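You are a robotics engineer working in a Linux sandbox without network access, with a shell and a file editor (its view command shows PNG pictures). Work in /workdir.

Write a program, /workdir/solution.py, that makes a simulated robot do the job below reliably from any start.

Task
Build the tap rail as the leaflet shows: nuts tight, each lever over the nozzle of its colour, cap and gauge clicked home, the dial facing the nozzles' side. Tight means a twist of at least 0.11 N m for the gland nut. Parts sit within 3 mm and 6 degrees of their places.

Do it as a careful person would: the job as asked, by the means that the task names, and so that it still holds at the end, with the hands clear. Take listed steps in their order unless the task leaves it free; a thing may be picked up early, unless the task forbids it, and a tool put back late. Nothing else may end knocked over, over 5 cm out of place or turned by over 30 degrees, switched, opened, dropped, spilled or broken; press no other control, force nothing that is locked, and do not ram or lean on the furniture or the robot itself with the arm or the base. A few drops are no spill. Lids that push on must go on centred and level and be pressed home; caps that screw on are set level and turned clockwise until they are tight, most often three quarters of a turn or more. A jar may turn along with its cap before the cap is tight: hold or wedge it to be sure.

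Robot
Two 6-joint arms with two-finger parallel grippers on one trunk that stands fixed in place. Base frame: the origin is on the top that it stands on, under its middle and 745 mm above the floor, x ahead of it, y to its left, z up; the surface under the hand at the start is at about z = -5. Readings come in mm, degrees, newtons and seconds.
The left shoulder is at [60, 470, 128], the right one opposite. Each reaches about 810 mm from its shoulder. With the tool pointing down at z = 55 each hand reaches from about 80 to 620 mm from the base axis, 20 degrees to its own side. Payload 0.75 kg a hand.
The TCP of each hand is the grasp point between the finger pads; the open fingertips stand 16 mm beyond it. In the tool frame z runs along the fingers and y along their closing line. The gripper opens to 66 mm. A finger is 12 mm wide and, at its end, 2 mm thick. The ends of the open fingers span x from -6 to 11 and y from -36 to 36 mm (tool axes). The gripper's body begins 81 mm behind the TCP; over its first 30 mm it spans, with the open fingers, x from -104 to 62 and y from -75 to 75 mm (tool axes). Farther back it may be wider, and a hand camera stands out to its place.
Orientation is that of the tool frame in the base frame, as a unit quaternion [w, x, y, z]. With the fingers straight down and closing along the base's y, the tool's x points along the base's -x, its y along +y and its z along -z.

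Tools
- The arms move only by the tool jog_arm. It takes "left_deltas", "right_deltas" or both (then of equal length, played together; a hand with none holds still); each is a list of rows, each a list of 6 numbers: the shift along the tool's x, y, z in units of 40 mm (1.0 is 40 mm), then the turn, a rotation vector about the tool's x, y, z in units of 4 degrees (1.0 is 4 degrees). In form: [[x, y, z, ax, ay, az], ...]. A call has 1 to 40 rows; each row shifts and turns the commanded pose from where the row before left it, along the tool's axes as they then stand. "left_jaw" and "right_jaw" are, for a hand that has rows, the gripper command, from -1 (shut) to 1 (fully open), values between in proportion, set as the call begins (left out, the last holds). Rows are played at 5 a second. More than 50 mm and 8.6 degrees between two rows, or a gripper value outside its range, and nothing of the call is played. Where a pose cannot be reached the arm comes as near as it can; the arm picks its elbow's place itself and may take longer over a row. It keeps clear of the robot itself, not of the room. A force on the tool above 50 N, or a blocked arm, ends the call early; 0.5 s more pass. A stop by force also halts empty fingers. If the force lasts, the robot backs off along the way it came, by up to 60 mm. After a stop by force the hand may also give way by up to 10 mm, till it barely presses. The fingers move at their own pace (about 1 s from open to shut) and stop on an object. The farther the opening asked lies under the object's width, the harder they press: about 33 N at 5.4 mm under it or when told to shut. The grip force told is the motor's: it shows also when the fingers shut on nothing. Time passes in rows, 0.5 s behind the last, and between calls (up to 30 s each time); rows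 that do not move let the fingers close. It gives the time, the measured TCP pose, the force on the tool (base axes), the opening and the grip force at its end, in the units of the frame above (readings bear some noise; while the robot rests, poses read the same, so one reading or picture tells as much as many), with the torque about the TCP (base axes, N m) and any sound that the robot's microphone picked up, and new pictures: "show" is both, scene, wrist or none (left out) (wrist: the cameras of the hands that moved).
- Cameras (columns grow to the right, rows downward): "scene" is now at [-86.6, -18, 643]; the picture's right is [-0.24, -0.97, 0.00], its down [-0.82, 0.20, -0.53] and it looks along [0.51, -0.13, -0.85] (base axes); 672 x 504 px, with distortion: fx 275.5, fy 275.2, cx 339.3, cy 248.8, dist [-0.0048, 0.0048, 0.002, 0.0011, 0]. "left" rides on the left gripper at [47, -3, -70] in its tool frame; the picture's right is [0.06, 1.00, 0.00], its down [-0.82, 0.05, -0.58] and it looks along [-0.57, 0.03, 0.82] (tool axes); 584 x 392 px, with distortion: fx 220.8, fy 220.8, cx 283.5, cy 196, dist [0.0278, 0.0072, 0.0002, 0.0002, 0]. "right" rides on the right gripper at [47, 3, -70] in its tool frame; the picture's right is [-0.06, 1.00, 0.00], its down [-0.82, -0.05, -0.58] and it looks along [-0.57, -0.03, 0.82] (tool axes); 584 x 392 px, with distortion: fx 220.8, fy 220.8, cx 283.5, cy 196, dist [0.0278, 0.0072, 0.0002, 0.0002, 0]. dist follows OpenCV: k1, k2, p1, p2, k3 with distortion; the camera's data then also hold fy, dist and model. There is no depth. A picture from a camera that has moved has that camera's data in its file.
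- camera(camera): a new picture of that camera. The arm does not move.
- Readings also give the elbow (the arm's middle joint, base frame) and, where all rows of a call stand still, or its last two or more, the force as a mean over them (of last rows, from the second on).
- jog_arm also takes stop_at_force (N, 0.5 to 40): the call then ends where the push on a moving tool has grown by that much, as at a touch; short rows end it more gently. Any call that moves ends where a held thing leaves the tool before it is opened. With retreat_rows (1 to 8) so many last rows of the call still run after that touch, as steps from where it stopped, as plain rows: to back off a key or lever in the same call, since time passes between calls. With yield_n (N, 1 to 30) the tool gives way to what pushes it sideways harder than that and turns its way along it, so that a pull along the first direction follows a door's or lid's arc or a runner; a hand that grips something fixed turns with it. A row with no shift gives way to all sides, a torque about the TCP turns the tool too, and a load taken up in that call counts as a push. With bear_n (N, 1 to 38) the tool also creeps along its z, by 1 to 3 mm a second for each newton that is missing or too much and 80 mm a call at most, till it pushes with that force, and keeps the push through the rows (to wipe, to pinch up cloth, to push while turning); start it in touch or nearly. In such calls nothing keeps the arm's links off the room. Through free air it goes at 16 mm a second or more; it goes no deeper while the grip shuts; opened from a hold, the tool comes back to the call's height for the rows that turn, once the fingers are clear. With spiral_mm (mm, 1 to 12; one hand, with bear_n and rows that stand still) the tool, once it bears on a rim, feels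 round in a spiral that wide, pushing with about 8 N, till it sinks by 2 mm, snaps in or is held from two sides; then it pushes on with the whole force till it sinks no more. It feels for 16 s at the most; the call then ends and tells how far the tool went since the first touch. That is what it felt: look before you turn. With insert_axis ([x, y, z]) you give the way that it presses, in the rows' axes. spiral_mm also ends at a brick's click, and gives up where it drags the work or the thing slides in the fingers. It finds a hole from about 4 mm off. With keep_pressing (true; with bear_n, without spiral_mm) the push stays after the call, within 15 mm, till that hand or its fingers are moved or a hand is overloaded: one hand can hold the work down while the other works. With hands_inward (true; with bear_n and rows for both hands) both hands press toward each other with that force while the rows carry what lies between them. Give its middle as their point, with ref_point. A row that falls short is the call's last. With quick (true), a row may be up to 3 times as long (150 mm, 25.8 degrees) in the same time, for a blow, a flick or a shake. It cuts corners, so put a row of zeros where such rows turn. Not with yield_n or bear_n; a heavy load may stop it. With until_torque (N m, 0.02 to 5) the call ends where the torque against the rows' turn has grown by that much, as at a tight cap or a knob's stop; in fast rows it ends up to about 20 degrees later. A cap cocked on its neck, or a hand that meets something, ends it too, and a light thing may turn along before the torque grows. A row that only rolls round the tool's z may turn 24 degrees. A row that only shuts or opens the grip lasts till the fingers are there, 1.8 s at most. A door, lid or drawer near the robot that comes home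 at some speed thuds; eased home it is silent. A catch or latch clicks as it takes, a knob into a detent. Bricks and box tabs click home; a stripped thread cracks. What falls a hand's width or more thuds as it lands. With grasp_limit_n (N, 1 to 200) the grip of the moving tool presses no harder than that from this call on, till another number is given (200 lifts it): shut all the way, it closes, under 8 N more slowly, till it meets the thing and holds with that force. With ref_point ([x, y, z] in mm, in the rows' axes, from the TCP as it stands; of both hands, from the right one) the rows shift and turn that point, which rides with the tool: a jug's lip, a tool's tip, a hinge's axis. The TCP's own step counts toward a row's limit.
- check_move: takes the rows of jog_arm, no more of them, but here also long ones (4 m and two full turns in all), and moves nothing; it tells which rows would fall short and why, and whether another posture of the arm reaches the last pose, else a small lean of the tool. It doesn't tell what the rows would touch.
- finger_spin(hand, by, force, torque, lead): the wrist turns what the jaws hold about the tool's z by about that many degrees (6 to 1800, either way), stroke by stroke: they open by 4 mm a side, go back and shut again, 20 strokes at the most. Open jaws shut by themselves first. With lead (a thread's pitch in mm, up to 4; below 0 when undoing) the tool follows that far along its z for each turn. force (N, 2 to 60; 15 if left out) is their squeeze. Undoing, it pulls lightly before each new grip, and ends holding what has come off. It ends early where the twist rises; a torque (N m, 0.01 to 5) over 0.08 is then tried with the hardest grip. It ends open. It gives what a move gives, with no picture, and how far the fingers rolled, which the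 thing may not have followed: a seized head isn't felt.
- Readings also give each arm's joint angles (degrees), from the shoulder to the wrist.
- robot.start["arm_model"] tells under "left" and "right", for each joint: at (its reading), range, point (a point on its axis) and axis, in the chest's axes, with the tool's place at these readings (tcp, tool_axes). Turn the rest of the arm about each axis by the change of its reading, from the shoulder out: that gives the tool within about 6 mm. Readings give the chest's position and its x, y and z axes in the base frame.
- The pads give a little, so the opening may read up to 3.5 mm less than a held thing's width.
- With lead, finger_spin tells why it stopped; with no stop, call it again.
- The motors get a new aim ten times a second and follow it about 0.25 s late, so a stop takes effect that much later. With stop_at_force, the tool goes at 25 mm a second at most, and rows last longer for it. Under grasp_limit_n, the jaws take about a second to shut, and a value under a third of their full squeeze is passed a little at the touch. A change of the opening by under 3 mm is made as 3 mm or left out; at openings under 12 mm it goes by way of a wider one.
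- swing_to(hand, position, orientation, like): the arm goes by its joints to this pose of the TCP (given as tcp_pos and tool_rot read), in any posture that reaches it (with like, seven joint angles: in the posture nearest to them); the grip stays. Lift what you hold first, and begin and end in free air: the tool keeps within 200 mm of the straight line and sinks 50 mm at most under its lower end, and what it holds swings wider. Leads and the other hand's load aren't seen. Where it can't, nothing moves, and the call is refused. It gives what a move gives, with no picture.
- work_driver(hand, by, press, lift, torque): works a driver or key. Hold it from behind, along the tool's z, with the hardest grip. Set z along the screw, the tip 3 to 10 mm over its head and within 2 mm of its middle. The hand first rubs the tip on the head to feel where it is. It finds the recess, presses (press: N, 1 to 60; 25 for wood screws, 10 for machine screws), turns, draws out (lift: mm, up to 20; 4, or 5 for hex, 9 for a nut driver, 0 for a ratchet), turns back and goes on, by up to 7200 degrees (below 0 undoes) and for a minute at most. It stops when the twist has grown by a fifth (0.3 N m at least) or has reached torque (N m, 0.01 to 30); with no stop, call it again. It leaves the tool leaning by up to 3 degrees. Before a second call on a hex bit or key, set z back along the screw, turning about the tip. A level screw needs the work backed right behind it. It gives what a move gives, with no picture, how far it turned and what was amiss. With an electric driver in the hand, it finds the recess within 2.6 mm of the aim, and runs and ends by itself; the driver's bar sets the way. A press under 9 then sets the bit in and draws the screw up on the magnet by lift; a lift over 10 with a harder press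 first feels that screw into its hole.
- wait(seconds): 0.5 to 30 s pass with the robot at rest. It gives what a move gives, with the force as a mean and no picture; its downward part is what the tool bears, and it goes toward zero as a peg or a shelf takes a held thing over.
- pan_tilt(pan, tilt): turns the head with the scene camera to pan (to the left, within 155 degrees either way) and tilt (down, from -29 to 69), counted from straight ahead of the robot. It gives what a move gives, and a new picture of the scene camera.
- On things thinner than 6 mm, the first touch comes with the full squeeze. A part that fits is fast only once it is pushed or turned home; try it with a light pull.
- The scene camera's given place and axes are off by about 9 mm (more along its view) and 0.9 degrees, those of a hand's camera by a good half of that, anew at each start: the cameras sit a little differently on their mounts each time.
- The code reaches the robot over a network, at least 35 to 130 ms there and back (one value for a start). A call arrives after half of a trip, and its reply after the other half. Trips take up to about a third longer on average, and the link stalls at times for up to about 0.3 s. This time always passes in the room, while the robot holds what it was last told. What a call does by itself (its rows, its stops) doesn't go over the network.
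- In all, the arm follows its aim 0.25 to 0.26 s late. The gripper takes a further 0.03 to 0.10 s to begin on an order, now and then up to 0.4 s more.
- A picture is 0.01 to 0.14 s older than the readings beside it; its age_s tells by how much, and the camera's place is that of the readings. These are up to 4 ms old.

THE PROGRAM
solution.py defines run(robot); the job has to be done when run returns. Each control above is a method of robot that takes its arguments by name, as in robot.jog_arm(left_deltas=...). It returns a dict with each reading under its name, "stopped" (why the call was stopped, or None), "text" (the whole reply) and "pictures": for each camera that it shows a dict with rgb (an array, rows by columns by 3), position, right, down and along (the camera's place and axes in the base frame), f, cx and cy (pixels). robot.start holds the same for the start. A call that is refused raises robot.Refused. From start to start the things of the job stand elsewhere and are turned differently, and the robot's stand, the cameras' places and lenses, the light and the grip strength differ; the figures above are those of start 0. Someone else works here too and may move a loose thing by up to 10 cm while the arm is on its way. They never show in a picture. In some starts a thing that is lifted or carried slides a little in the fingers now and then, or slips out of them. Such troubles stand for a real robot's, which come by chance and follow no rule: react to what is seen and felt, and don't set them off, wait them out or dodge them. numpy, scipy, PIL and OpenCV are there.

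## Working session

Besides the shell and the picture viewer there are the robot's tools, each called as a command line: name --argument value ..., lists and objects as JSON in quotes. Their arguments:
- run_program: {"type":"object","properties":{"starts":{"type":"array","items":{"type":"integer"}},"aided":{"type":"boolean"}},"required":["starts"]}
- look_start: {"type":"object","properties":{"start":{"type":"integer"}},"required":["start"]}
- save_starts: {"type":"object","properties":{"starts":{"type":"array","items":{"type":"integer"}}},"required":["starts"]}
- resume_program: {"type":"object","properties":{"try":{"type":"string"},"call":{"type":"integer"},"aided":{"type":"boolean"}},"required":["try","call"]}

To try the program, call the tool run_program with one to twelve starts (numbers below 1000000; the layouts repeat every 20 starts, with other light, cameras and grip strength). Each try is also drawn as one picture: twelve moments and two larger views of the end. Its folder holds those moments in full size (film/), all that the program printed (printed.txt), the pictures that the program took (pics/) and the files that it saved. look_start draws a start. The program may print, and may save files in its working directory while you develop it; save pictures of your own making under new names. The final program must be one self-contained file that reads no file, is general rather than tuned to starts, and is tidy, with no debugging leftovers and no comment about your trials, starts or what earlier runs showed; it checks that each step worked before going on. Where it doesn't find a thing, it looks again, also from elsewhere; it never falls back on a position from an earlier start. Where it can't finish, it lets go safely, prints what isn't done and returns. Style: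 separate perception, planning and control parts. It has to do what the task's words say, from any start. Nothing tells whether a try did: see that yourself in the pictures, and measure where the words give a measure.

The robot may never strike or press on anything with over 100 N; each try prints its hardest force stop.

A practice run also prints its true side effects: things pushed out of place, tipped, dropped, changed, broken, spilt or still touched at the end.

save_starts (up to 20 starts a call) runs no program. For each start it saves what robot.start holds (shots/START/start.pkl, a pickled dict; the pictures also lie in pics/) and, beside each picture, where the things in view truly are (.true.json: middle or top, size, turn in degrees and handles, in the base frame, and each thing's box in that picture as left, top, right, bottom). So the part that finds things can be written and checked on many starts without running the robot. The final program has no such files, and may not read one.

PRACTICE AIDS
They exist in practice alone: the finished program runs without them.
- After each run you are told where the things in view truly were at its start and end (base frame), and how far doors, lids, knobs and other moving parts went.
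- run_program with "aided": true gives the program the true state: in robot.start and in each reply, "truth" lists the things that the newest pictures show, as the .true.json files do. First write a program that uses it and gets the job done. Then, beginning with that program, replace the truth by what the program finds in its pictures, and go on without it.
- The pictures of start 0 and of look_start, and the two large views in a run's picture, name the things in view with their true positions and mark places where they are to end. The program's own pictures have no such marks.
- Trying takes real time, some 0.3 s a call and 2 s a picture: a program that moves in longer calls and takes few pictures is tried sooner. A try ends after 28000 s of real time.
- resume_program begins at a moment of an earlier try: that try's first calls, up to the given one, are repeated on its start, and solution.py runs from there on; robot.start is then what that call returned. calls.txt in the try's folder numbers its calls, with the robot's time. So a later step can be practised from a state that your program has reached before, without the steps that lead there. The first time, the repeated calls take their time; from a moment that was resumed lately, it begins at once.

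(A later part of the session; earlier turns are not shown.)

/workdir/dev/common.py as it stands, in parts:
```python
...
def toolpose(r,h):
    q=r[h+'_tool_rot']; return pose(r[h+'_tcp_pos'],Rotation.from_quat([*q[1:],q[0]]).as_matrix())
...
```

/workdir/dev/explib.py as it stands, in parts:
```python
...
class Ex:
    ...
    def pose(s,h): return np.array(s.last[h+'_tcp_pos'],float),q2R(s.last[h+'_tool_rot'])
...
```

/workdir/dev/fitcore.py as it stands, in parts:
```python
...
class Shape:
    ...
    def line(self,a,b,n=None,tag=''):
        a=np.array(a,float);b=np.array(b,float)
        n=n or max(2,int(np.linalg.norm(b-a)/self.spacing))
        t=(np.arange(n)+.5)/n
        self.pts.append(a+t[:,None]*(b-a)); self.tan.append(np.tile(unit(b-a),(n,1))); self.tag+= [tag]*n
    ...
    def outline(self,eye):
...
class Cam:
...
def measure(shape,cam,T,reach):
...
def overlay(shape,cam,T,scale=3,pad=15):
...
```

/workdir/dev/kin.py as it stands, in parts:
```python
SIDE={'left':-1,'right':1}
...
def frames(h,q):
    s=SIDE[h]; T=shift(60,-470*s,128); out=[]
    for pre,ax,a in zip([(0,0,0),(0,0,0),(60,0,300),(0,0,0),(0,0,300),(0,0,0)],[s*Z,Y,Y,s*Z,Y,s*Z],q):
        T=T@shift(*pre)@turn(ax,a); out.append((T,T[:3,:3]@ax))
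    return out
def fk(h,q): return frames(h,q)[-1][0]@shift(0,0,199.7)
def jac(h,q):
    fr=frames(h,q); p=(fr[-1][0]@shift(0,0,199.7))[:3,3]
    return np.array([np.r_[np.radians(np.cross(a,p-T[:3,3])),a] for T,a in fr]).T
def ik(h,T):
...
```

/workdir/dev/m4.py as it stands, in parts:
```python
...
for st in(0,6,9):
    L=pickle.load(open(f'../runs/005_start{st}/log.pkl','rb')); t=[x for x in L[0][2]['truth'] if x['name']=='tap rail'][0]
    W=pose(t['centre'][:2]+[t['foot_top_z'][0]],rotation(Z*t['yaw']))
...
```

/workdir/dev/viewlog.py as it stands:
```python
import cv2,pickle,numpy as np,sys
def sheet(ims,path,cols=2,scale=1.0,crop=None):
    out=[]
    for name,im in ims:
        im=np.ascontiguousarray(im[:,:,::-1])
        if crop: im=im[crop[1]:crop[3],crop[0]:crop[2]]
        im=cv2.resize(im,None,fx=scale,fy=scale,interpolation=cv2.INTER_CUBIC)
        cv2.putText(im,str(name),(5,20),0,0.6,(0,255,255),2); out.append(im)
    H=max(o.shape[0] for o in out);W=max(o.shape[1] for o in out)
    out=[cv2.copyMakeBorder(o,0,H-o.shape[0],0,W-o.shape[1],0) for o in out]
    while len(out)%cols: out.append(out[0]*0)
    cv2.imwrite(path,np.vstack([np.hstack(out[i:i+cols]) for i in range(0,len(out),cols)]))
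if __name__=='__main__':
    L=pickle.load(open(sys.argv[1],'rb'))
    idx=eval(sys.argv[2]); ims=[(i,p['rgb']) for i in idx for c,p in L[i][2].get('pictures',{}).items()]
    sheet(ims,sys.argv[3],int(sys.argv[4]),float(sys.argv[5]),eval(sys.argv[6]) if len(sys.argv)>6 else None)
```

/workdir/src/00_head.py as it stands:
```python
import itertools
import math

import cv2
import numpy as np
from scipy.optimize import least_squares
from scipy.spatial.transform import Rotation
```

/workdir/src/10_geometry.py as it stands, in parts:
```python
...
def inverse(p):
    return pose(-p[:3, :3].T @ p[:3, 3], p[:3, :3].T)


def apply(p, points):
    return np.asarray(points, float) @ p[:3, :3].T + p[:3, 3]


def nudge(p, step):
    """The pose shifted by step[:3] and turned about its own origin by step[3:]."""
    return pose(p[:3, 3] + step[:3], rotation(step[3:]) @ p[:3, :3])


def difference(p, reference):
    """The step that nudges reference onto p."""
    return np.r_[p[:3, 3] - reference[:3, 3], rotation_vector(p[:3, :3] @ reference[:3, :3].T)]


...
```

View /workdir/v/a.png

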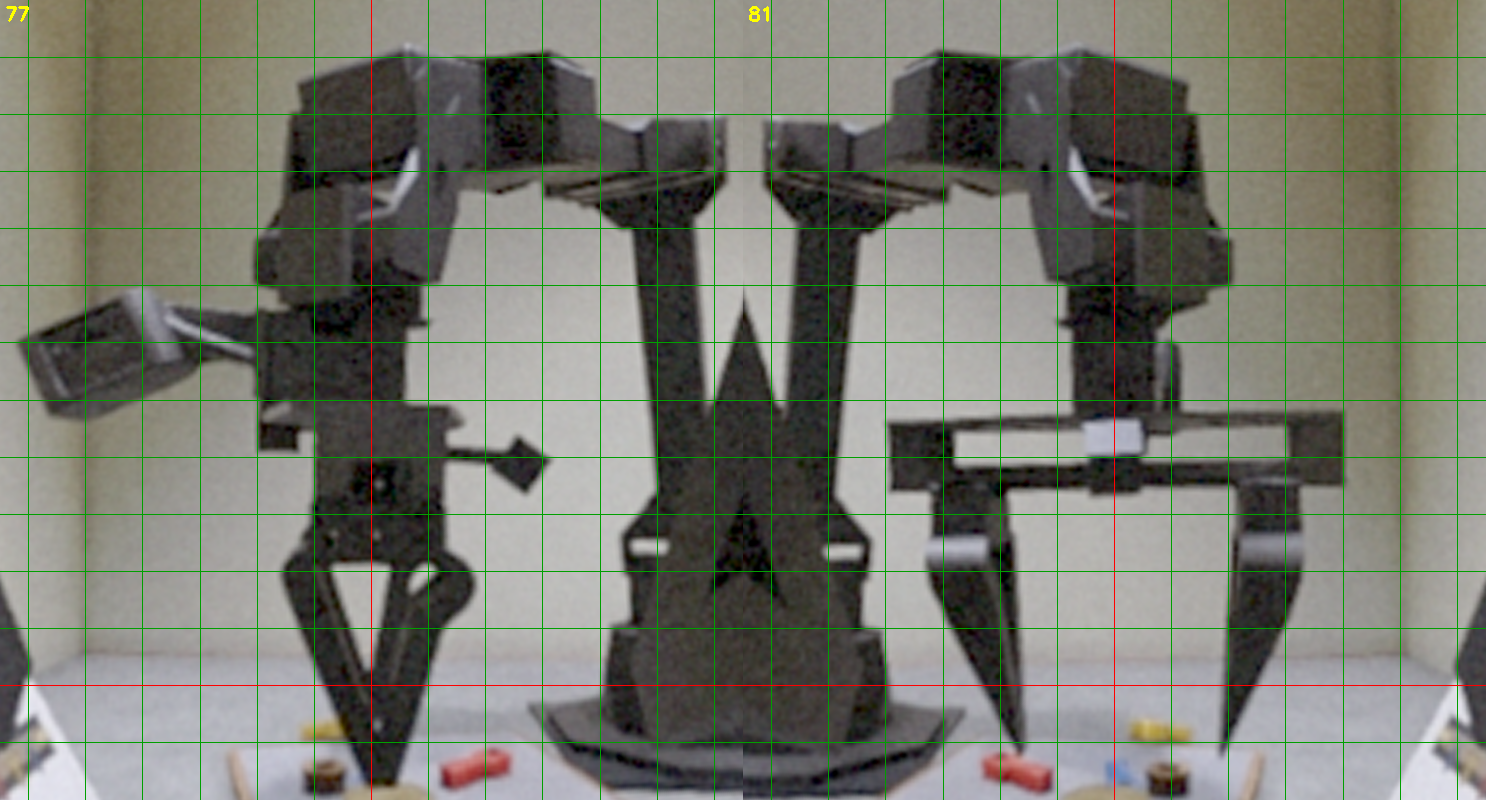

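```bash
cd /workdir/dev; cat > m5.py <<'EOF'
from common import *
exec(open('kin.py').read())
res=pickle.load(open('cal.pkl','rb'))
def grav(h,q):
    fr=frames(h,q); tq=np.zeros(6)
    for k,m,c in((1,.8,(20,0,210)),(2,.6,(0,0,100)),(3,.5,(0,0,250)),(4,.15,(0,0,40)),(5,.55,(-8,0,75))):
        p=apply(fr[k][0],c)
        for j in range(k+1): tq[j]+=np.cross(p-fr[j][0][:3,3],-Z*m*9.81/1000)@fr[j][1]
    return tq
if __name__=='__main__':
  for mode in('off','off+grav','off+grav+play'):
    print(mode)
    for (st,h),D in res.items():
        D=[d for d in D if d['s']>.7]
        for d in D: d['q2']=ik(h,d['tool']); d['g']=grav(h,d['q2']); d['M']=inverse(d['tool'])@d['cam']
        sg=np.array([d['qc']-d['q2'] for d in D]); sg=np.tanh((sg-np.median(sg,0))/.1)
        def f(v,raw=False):
            o=[]
            for d,s in zip(D,sg):
                q=d['q2']+v[:6]+('grav' in mode)*v[16:22]*d['g']+('play' in mode)*v[22:28]*s
                C=fk(h,q)@nudge(d['M'],v[6:12]); W=nudge(d['W'],np.r_[v[12:15],0,0,v[15]])
                e=difference(C@d['T'],W); o.append(e if raw else e/[.5,.5,.5,.25,.25,.15])
            if raw: return np.array(o)
            return np.r_[np.concatenate(o),v/np.r_[[3]*6,4,4,4,.5,.5,.5,.5,.5,.5,.4,[1]*6,[.5]*6]]
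        r=least_squares(f,np.zeros(28),loss='soft_l1'); e=f(r.x,True)
        print(st,h[0],'rms',e.std(0),'off',r.x[:6].round(1),'cam',r.x[6:12].round(1),'rail',r.x[12:16].round(1),r.x[17:22] if 'grav' in mode else '',r.x[22:] if 'play' in mode else '')
  for (st,h),D in res.items():
    e=np.array([d['qc']-ik(h,d['tool']) for d in D]); print(st,h,'lead mean',e.mean(0),'sd',e.std(0))
  h='right';D=res[0,h]
  for d in D:
    q=ik(h,d['tool']); J=jac(h,q); tau=np.degrees(J[:3].T@d['F'][:3])/1000+J[3:].T@d['F'][3:]
    print(d['qc']-q,tau,grav(h,q)[1:5])
EOF
time python3 m5.py
```

```text
off
0 l rms [0.25 0.27 0.54 0.21 0.16 0.1 ] off [-0.5 -0.5  0.1  1.4  0.  -1.3] cam [-3.8 -2.7  3.9  0.   0.3  0.1] rail [ 0.1 -0.6  0.2  0.5]  
0 r rms [0.28 0.18 0.63 0.19 0.21 0.06] off [ 0.6  0.3 -0.7 -1.6  0.5 -1.7] cam [-4.6  3.5 -3.8 -1.1 -0.1 -0.1] rail [-0.  -0.2 -0.   0.7]  
6 l rms [0.24 0.22 0.18 0.15 0.14 0.05] off [-0.5 -0.1  0.3  0.6  0.5 -0.2] cam [ 3.5 -1.6  0.5  0.1  0.   0. ] rail [-0.2  0.7 -0.1 -0. ]  
6 r rms [0.35 0.27 0.44 0.18 0.1  0.1 ] off [ 0.5  0.1 -0.5 -2.4  1.5 -0.1] cam [-12.4  -2.8  11.1  -0.4  -0.2   0. ] rail [-0.4 -2.   0.  -0.4]  
9 l rms [0.26 0.33 0.6  0.22 0.18 0.04] off [ 1.   0.1  0.1 -3.1 -0.1  0.9] cam [-3.1 -0.8 -3.6 -0.1 -0.  -0. ] rail [-0.2  1.3 -0.  -0.2]  
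9 r rms [0.22 0.22 0.39 0.15 0.23 0.11] off [ 1.3  0.2  0.1 -2.  -1.7 -1.2] cam [-3.1  2.9  4.7  0.1 -0.1 -0.1] rail [0.3 1.3 0.2 0.5]  
off+grav
0 l rms [0.26 0.26 0.5  0.2  0.16 0.1 ] off [-0.6 -0.8 -1.9  1.4  0.  -1.3] cam [-3.9 -2.7  4.5  0.   0.3  0.1] rail [ 0.  -0.2  0.2  0.5] [ 0.02  0.55  0.33 -0.28 -0.18] 
0 r rms [0.24 0.17 0.57 0.19 0.2  0.06] off [ 0.6  0.4 -0.2 -1.6  0.5 -1.6] cam [-4.6  3.6 -3.9 -1.1 -0.1 -0.1] rail [-0.1 -0.4 -0.1  0.6] [-0.02 -0.11  0.18 -0.83 -0.01] 
6 l rms [0.23 0.21 0.17 0.14 0.12 0.05] off [-0.5  0.3  1.3  0.6  0.5 -0.1] cam [ 3.6 -1.5 -0.3  0.1  0.   0. ] rail [-0.   0.1 -0.  -0. ] [-0.02 -0.3  -0.62  0.4  -0.08] 
6 r rms [0.4  0.26 0.32 0.22 0.13 0.09] off [ 0.5  1.  -1.2 -2.4  1.5 -0.2] cam [-12.3  -2.7  10.   -0.4  -0.2   0. ] rail [-0.2 -0.5 -0.  -0.2] [-0.07  0.09 -0.54 -0.16  0.08] 
9 l rms [0.28 0.32 0.61 0.21 0.17 0.04] off [ 1.1  0.5  1.1 -3.1 -0.1  0.9] cam [-2.9 -0.9 -4.2 -0.1 -0.  -0. ] rail [-0.1  0.5  0.  -0.2] [-0.02 -0.33 -0.52 -0.04 -0.02] 
9 r rms [0.27 0.17 0.4  0.14 0.22 0.11] off [ 1.3 -0.3  1.5 -2.  -1.8 -1.1] cam [-3.1  3.   5.2  0.2 -0.  -0.1] rail [0.2 0.5 0.2 0.5] [ 0.03 -0.29  0.4  -0.66 -0.14] 
off+grav+play
0 l rms [0.23 0.29 0.51 0.2  0.16 0.09] off [-0.6 -0.8 -1.8  1.4 -0.  -1.3] cam [-3.8 -2.7  4.4  0.   0.3  0.1] rail [-0.  -0.1  0.1  0.5] [ 0.02  0.56  0.14 -0.27 -0.1 ] [-0.03  0.   -0.01 -0.02  0.01 -0.05]
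0 r rms [0.24 0.14 0.57 0.18 0.2  0.06] off [ 0.6  0.4 -0.4 -1.6  0.5 -1.6] cam [-4.7  3.5 -4.  -1.1 -0.1 -0.1] rail [-0.1 -0.3 -0.1  0.6] [-0.02 -0.06  0.35 -0.8   0.  ] [-0.01 -0.   -0.    0.03 -0.01  0.01]
6 l rms [0.21 0.21 0.17 0.14 0.12 0.05] off [-0.5  0.2  1.4  0.6  0.5 -0.1] cam [ 3.6 -1.6 -0.3  0.1  0.   0. ] rail [-0.   0.1 -0.  -0. ] [-0.02 -0.32 -0.62  0.41 -0.07] [ 0.   -0.01 -0.    0.01  0.   -0.02]
6 r rms [0.37 0.22 0.3  0.23 0.13 0.09] off [ 0.5  1.1 -1.1 -2.4  1.5 -0.3] cam [-12.4  -2.8   9.7  -0.4  -0.2   0. ] rail [-0.2 -0.3 -0.  -0.2] [-0.07  0.07 -0.25  0.14  0.1 ] [ 0.02 -0.03 -0.04  0.06  0.    0.02]
9 l rms [0.25 0.32 0.59 0.21 0.17 0.04] off [ 1.1  0.4  1.1 -3.1 -0.1  0.9] cam [-2.9 -0.9 -4.4 -0.1 -0.  -0. ] rail [-0.1  0.5  0.  -0.2] [-0.01 -0.34 -0.69 -0.02 -0.01] [-0.01 -0.01 -0.01 -0.04  0.01 -0.01]
9 r rms [0.27 0.16 0.36 0.13 0.22 0.11] off [ 1.3 -0.4  1.2 -2.  -1.8 -1.2] cam [-3.1  3.   5.3  0.2 -0.  -0.1] rail [0.2 0.5 0.2 0.5] [ 0.04 -0.21  0.39 -0.59 -0.13] [ 0.01 -0.03 -0.03 -0.01  0.    0.02]
0 left lead mean [-0.05 -1.11 -0.84  0.03  0.22 -0.06] sd [0.15 0.92 0.72 0.18 0.45 0.28]
0 right lead mean [ 0.01 -0.93 -0.54 -0.1   0.11  0.07] sd [0.13 0.75 0.49 0.22 0.28 0.25]
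6 left lead mean [ 0.04 -0.97 -0.4   0.07 -0.2   0.06] sd [0.1  0.72 0.57 0.19 0.35 0.28]
6 right lead mean [-0.01 -0.93 -0.68 -0.07  0.04 -0.02] sd [0.09 0.81 0.57 0.2  0.32 0.26]
9 left lead mean [-0.03 -1.06 -0.36  0.04 -0.08  0.11] sd [0.12 0.69 0.4  0.2  0.22 0.27]
9 right lead mean [ 0.06 -1.31 -0.26 -0.09 -0.15  0.06] sd [0.08 0.86 0.6  0.24 0.34 0.28]
[-0.24 -0.32 -0.52 -0.31  0.49 -0.08] [ 0.15 -0.84 -0.76  0.04 -0.07  0.  ] [6.36 3.74 0.14 0.04]
[-0.2  -0.48 -0.63  0.33  0.01 -0.05] [ 0.08  0.51  2.07 -0.18  1.15 -0.04] [ 7.    3.68 -0.01 -0.  ]
[ 0.08 -0.53 -0.56 -0.28  0.07  0.01] [-0.25  0.22  1.44  0.03  0.98  0.01] [7.14 3.79 0.08 0.03]
[ 0.12 -1.97  0.19  0.1   0.22  0.06] [-0.42  0.22 -1.98 -0.01 -1.62 -0.06] [ 6.06  3.83 -0.17  0.04]
[ 0.14 -0.15 -1.39 -0.13  0.58 -0.  ] [-0.1   0.85  2.37  0.02  1.64  0.02] [ 8.3   3.79 -0.04 -0.08]
[ 0.08 -1.81 -0.13 -0.31  0.04  0.14] [-0.15 -0.09 -2.24 -0.07 -1.59  0.01] [ 7.25  3.84 -0.   -0.01]
[-0.08 -1.68 -0.52  0.16  0.33  0.29] [-0.05  0.22 -1.69  0.05 -1.32 -0.01] [ 7.26  3.86 -0.08 -0.  ]
[ 0.11 -0.26 -0.03 -0.31 -0.23 -0.38] [ 0.05 -1.13 -0.81 -0.01  0.03  0.02] [ 7.33  3.84  0.03 -0.01]
[ 0.09 -1.5   0.12 -0.19 -0.23  0.35] [ 0.39  0.06 -2.11 -0.26 -1.42 -0.03] [5.98 3.84 0.13 0.06]
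[-0.08  0.01 -0.96  0.27 -0.05  0.16] [-0.04  0.46  2.12 -0.1   1.43 -0.06] [6.76 3.8  0.   0.06]
[-0.11 -0.07 -0.99  0.06  0.08  0.08] [0.1  0.38 2.18 0.05 1.39 0.  ] [7.06 3.87 0.02 0.02]
[-0.05 -1.58  0.04 -0.31 -0.57  0.5 ] [-0.02 -0.06 -2.19  0.02 -1.5  -0.01] [6.82 3.86 0.03 0.04]
[ 0.02  0.3  -1.77 -0.37  0.71  0.17] [-0.6   0.47  2.05  0.31  1.37 -0.03] [ 8.35  3.64  0.23 -0.15]
[ 0.02 -1.5  -0.94  0.18  0.32  0.1 ] [-0.08  0.87 -0.2  -0.11 -0.71  0.03] [ 7.89  3.8  -0.03 -0.04]
[-0.14 -1.77 -0.68  0.02  0.17 -0.34] [-0.19  0.85 -0.52  0.02 -0.82  0.03] [ 7.84  3.81 -0.03 -0.04]
[ 0.16 -0.48 -0.7  -0.09  0.18  0.2 ] [-0.26  0.76  2.4   0.1   1.55 -0.01] [ 8.3   3.8   0.1  -0.06]
[ 0.02 -1.95  0.1   0.05 -0.14 -0.11] [ 0.12 -0.26 -2.53 -0.09 -1.97  0.02] [ 7.86  3.81  0.06 -0.04]
[ 0.2  -0.59 -0.57 -0.03  0.22  0.33] [ 0.05 -0.85 -1.7  -0.   -0.88 -0.02] [ 7.81  3.77  0.05 -0.03]
[ 0.2  -1.56 -0.25 -0.18 -0.02 -0.26] [-0.03 -0.03 -2.27 -0.09 -1.54  0.02] [7.21 3.75 0.04 0.03]
[-0.03 -0.47 -0.56 -0.42  0.05 -0.31] [-0.35  0.85  2.48  0.17  1.96 -0.02] [ 8.79  3.75  0.06 -0.1 ]
[ 0.06 -1.8  -0.21 -0.36  0.07  0.24] [ 0.44 -0.07 -2.34 -0.13 -1.64 -0.02] [ 7.62  3.75  0.07 -0.02]
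[-0.14 -0.24 -0.87 -0.15  0.2   0.51] [-0.15  0.77  2.37 -0.04  1.52  0.01] [ 8.43  3.81  0.06 -0.05]
real	0m29.392s
user	0m29.283s
sys	0m0.050s
```

```bash
cd /workdir/dev; cat > m6.py <<'EOF'
from common import *
L=pickle.load(open('../runs/005_start9/log.pkl','rb'))
o=[]
for i,h in((0,'left'),(5,'right'),(6,'right'),(7,'right')):
    im=(255*(L[i][2]['pictures'][h]['rgb']/255.)**.45).astype(np.uint8); print(L[i][2][h+'_gripper_width'])
    im=cv2.resize(im,None,fx=1.3,fy=1.3,interpolation=cv2.INTER_CUBIC); o.append((i,im[130:]))
sheet(o,'../v/a.png',2)
EOF
python3 m6.py
```

```text
65.9
43.0
23.0
0.0
```

View /workdir/v/a.png

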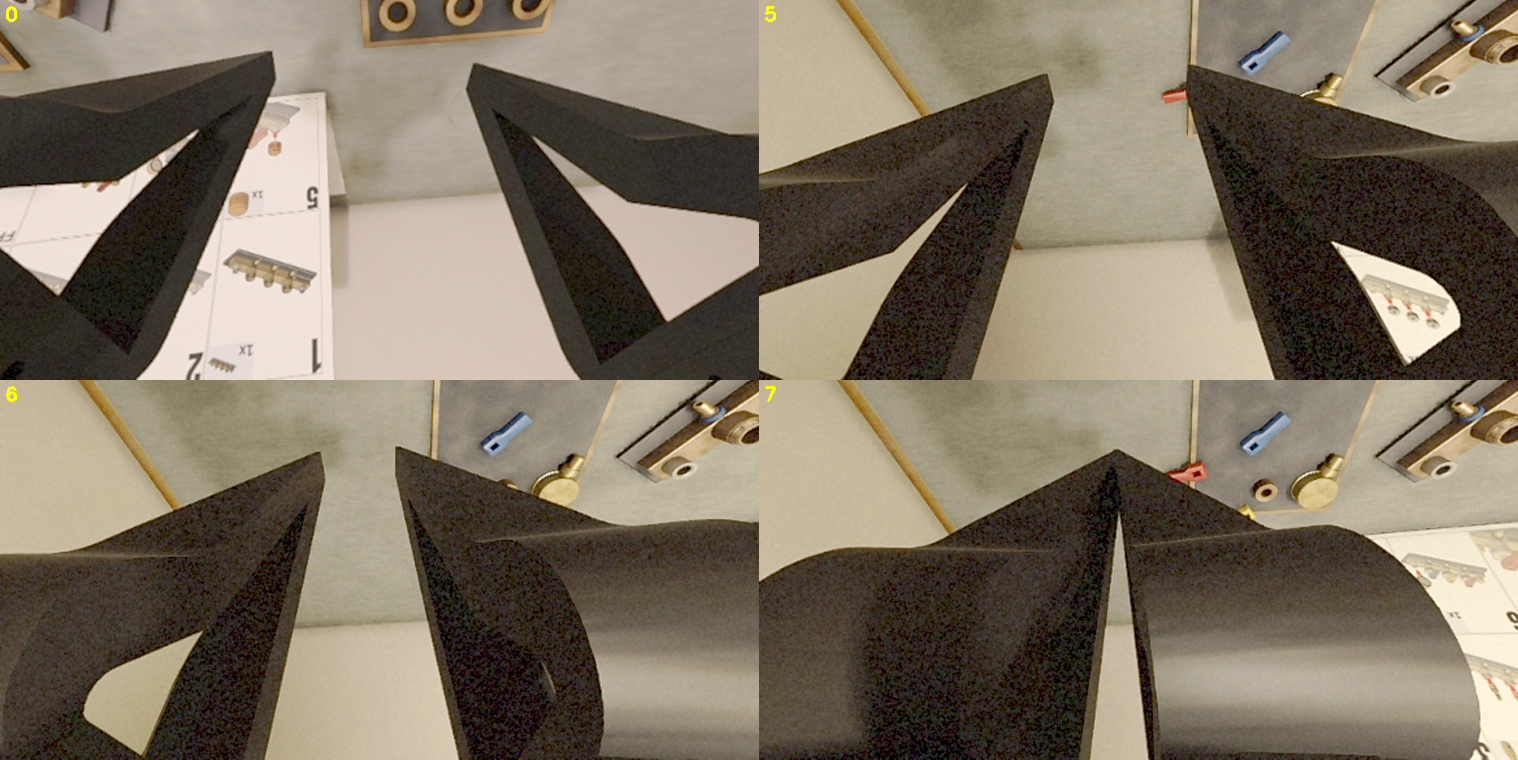

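```bash
cd /workdir/dev; cat > m7.py <<'EOF'
from common import *
exec(open('kin.py').read())
from m5 import grav
for st in(0,6,9):
    L=pickle.load(open(f'../runs/005_start{st}/log.pkl','rb'))
    for h in SIDE:
        rows=[];prev=None
        for i,(n,k,r) in enumerate(L):
            if n!='jog_arm' or 'cmd' not in k or k['cmd'][0]!=h: continue
            qc=ik(h,pose(*k['cmd'][1:])); q=ik(h,toolpose(r,h))
            if prev is not None: rows.append((qc-prev,qc-q,grav(h,q)))
            prev=qc
        A=np.array(rows); s=''
        for j in range(6):
            m=abs(A[:,0,j])>2.5; sg=np.sign(A[m,0,j]); M=np.c_[np.ones(m.sum()),sg]; c=np.linalg.lstsq(M,A[m,1,j],rcond=None)[0]
            s+=f' | {c[0]:5.2f} {c[1]:4.2f} sd{(A[m,1,j]-M@c).std():.2f}'
        print(st,h[0],s)
        if st==0 and h=='left':
            for a in A[5:]: print('   ',a[0,1:3],a[1,1:3],a[2,1:3])
EOF
python3 m7.py
cat > m8.py <<'EOF'
from common import *
exec(open('kin.py').read())
mount={(0,'left'):[-3.8,-2.7,3.9,0,.3,.1],(0,'right'):[-4.6,3.5,-3.8,-1.1,-.1,-.1],(6,'left'):[3.5,-1.6,.5,.1,0,0],(6,'right'):[-12.4,-2.8,11.1,-.4,-.2,0],(9,'left'):[-3.1,-.8,-3.6,-.1,0,0],(9,'right'):[-3.1,2.9,4.7,.1,-.1,-.1]}
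def fing(g,w):
    s=Shape();G=type('G',(),g)
    for sg in(1,-1):
        p=lambda x,y,z:np.array([x,sg*(y+G.k*w/2),z])
        A=p(G.ax,G.ay,G.az);Ai=p(G.ax,G.by,G.az);B=p(G.bx,G.by,G.bz);C=p(G.cx,G.cy,-38);D=p(G.dx,G.dy,-12)
        if w>5: s.line(Ai,B,5)
        s.line(B+(C-B)*(.5 if w<5 else 0),C,30);s.line(A,D,20)
        if w>60:
            s.line(p(G.ex,G.ey,-12),p(G.fx,G.fy,G.fz),10); s.line(p(G.fx,G.fy,G.fz),p(G.gx,G.fy,G.gz),6)
    return s
g=dict(k=1,ax=6,ay=2,az=16,bx=-2,by=0,bz=16,cx=-25,cy=2,dx=17,dy=13,ex=4,ey=1,fx=10,fy=1.5,fz=-26,gx=10,gz=-36)
V=[]
for (st,h),m in mount.items():
    L=pickle.load(open(f'../runs/005_start{st}/log.pkl','rb')); n=0
    for i,(nm,k,r) in enumerate(L):
        if h in r.get('pictures',{}) and (i==0 or (nm=='jog_arm' and r[h+'_gripper_width']<60)):
            c=Cam(r['pictures'][h]); M=nudge(inverse(toolpose(r,h))@c.pose,np.array(m)); V.append([c,inverse(M),r[h+'_gripper_width'],(st,h)])
if __name__=='__main__':
    free=list(g); g0=dict(g); keys=list(mount); dm=np.zeros((6,6))
    for reach in(16,12,10,8,6,4,3,3,2,2,2,2):
        rowsJ=[];rowsr=[];rowsw=[]
        for c,T0,w,key in V:
            j=keys.index(key); T=nudge(T0,dm[j]); sh=fing(g,w); idx,Pc,uv,n,off,gr=measure(sh,c,T,reach)
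            z=Pc[:,2]; a=n*c.f/z[:,None]; Jt=np.c_[a,-(a*Pc[:,:2]).sum(1)/z]; J=np.zeros((len(z),36)); J[:,6*j:6*j+6]=np.c_[Jt,np.radians(np.cross(Pc-T[:3,3],Jt))]
            G=np.stack([((apply(T,fing({**g,k:g[k]+.01},w).outline(Z)[0][idx])-Pc)/.01*Jt).sum(1) for k in free],1)
            rowsJ.append(np.c_[G,J]);rowsr.append(off);rowsw.append(np.clip((gr-5)/20,0,1)/(1+(off/(.3*reach))**2)/(.3*reach)**2)
        J=np.vstack(rowsJ);r=np.concatenate(rowsr);w=np.concatenate(rowsw)
        I=1/np.r_[[.01]+[3]*(len(free)-1),[.3,.3,.3,.2,.2,.5]*6]**2; x=np.r_[[g[k]-g0[k] for k in free],dm.ravel()]
        d=np.linalg.solve(J.T@(w[:,None]*J)+np.diag(I),J.T@(w*r)-I*x)
        for k,v in zip(free,d): g[k]+=v
        dm+=d[len(free):].reshape(6,6)
    print({k:round(float(v),2) for k,v in g.items()},np.median(abs(r))); print(dm)
    sheet([(str(key),overlay(fing(g,w),c,nudge(T0,dm[keys.index(key)]),1.4)) for c,T0,w,key in V[12:18]],'../v/a.png',3)
EOF
python3 m8.py
```

```text
0 l  | -0.06 0.02 sd0.18 | -0.91 0.89 sd0.34 | -0.91 0.60 sd0.43 |  0.03 0.13 sd0.14 |  0.19 0.26 sd0.36 | -0.06 0.18 sd0.22
    [ 38.57 -45.42] [-0.21 -1.28] [9.6  3.87]
    [-8.99  4.91] [-2.25  0.06] [9.15 3.96]
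    [ 15.58 -13.83] [-0.12 -1.17] [10.07  3.91]
    [-21.61  33.47] [-2.08 -0.13] [8.54 3.9 ]
    [  4.59 -16.79] [-0.39 -0.87] [8.83 3.93]
    [-6.35 20.6 ] [-2.02 -0.27] [8.38 3.9 ]
    [-3.18  0.65] [-1.93 -0.11] [8.05 3.89]
    [ 20.72 -37.3 ] [-0.18 -1.27] [9.7  3.92]
    [-9.06 21.79] [-2.14 -0.15] [9.1  3.86]
    [-21.83  29.73] [-1.38 -0.76] [6.94 3.92]
    [ 33.84 -57.04] [ 0.43 -2.59] [9.75 3.81]
    [-6.06 11.59] [-1.36 -0.98] [9.51 3.87]
    [-20.44  40.11] [-1.8  -0.41] [7.69 3.84]
    [ 19.41 -33.94] [-0.05 -1.61] [9.33 3.86]
    [-5.49 11.71] [-2.28  0.16] [9.06 3.86]
    [-8.79 15.54] [-1.97 -0.4 ] [8.3  3.91]
    [ 22.56 -40.44] [-0.16 -1.46] [9.87 3.81]
    [-35.07  57.9 ] [-1.82 -0.1 ] [6.96 3.89]
    [ 26.4  -41.51] [-0.18 -1.28] [9.41 3.97]
    [-29.97  38.53] [-1.61 -0.61] [6.6  3.96]
    [ 30.94 -50.32] [ 0.3  -2.23] [9.31 3.83]
    [-2.37 11.32] [-1.33 -1.08] [9.41 3.98]
    [-33.56  35.1 ] [-1.77  0.07] [5.97 3.89]
    [-34.18  22.46] [-0.88  0.14] [1.67 3.84]
    [28.68  8.42] [-0.15 -0.09] [4.98 3.75]
0 r  |  0.01 0.12 sd0.17 | -0.81 0.54 sd0.38 | -0.47 0.42 sd0.31 | -0.03 0.22 sd0.14 |  0.09 0.11 sd0.28 |  0.05 0.22 sd0.24
6 l  |  0.03 0.05 sd0.08 | -1.09 0.66 sd0.32 | -0.27 0.48 sd0.34 |  0.07 0.15 sd0.15 | -0.22 0.18 sd0.32 |  0.10 0.22 sd0.18
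6 r  |  0.01 0.03 sd0.08 | -0.95 0.68 sd0.33 | -0.62 0.39 sd0.34 | -0.09 0.14 sd0.16 |  0.02 0.15 sd0.27 |  0.01 0.19 sd0.17
9 l  |  0.00 0.09 sd0.09 | -1.02 0.64 sd0.31 | -0.32 0.37 sd0.26 |  0.03 0.15 sd0.14 | -0.09 0.14 sd0.18 |  0.06 0.20 sd0.18
9 r  |  0.06 0.03 sd0.14 | -1.09 0.65 sd0.34 | -0.34 0.39 sd0.28 | -0.07 0.20 sd0.14 | -0.09 0.08 sd0.26 |  0.03 0.27 sd0.17
{'k': 1.02, 'ax': 8.39, 'ay': -0.1, 'az': 17.52, 'bx': -1.89, 'by': -0.11, 'bz': 17.58, 'cx': -19.47, 'cy': 4.23, 'dx': 14.46, 'dy': 12.6, 'ex': 4.53, 'ey': 1.97, 'fx': 7.1, 'fy': 3.67, 'fz': -25.16, 'gx': 9.7, 'gz': -35.3} 0.34079984575510025
[[-0.25  0.21 -0.72 -0.35  0.63 -0.73]
 [-0.15  0.16 -0.7   0.03  0.47 -0.71]
 [-0.11 -0.18  0.34 -0.16  0.39  0.51]
 [ 0.37  0.4  -0.41  0.17 -0.05 -0.05]
 [ 0.4   0.01  0.57  0.11  0.    0.2 ]
 [-0.01 -0.53  0.75  0.16  0.43 -0.28]]
```

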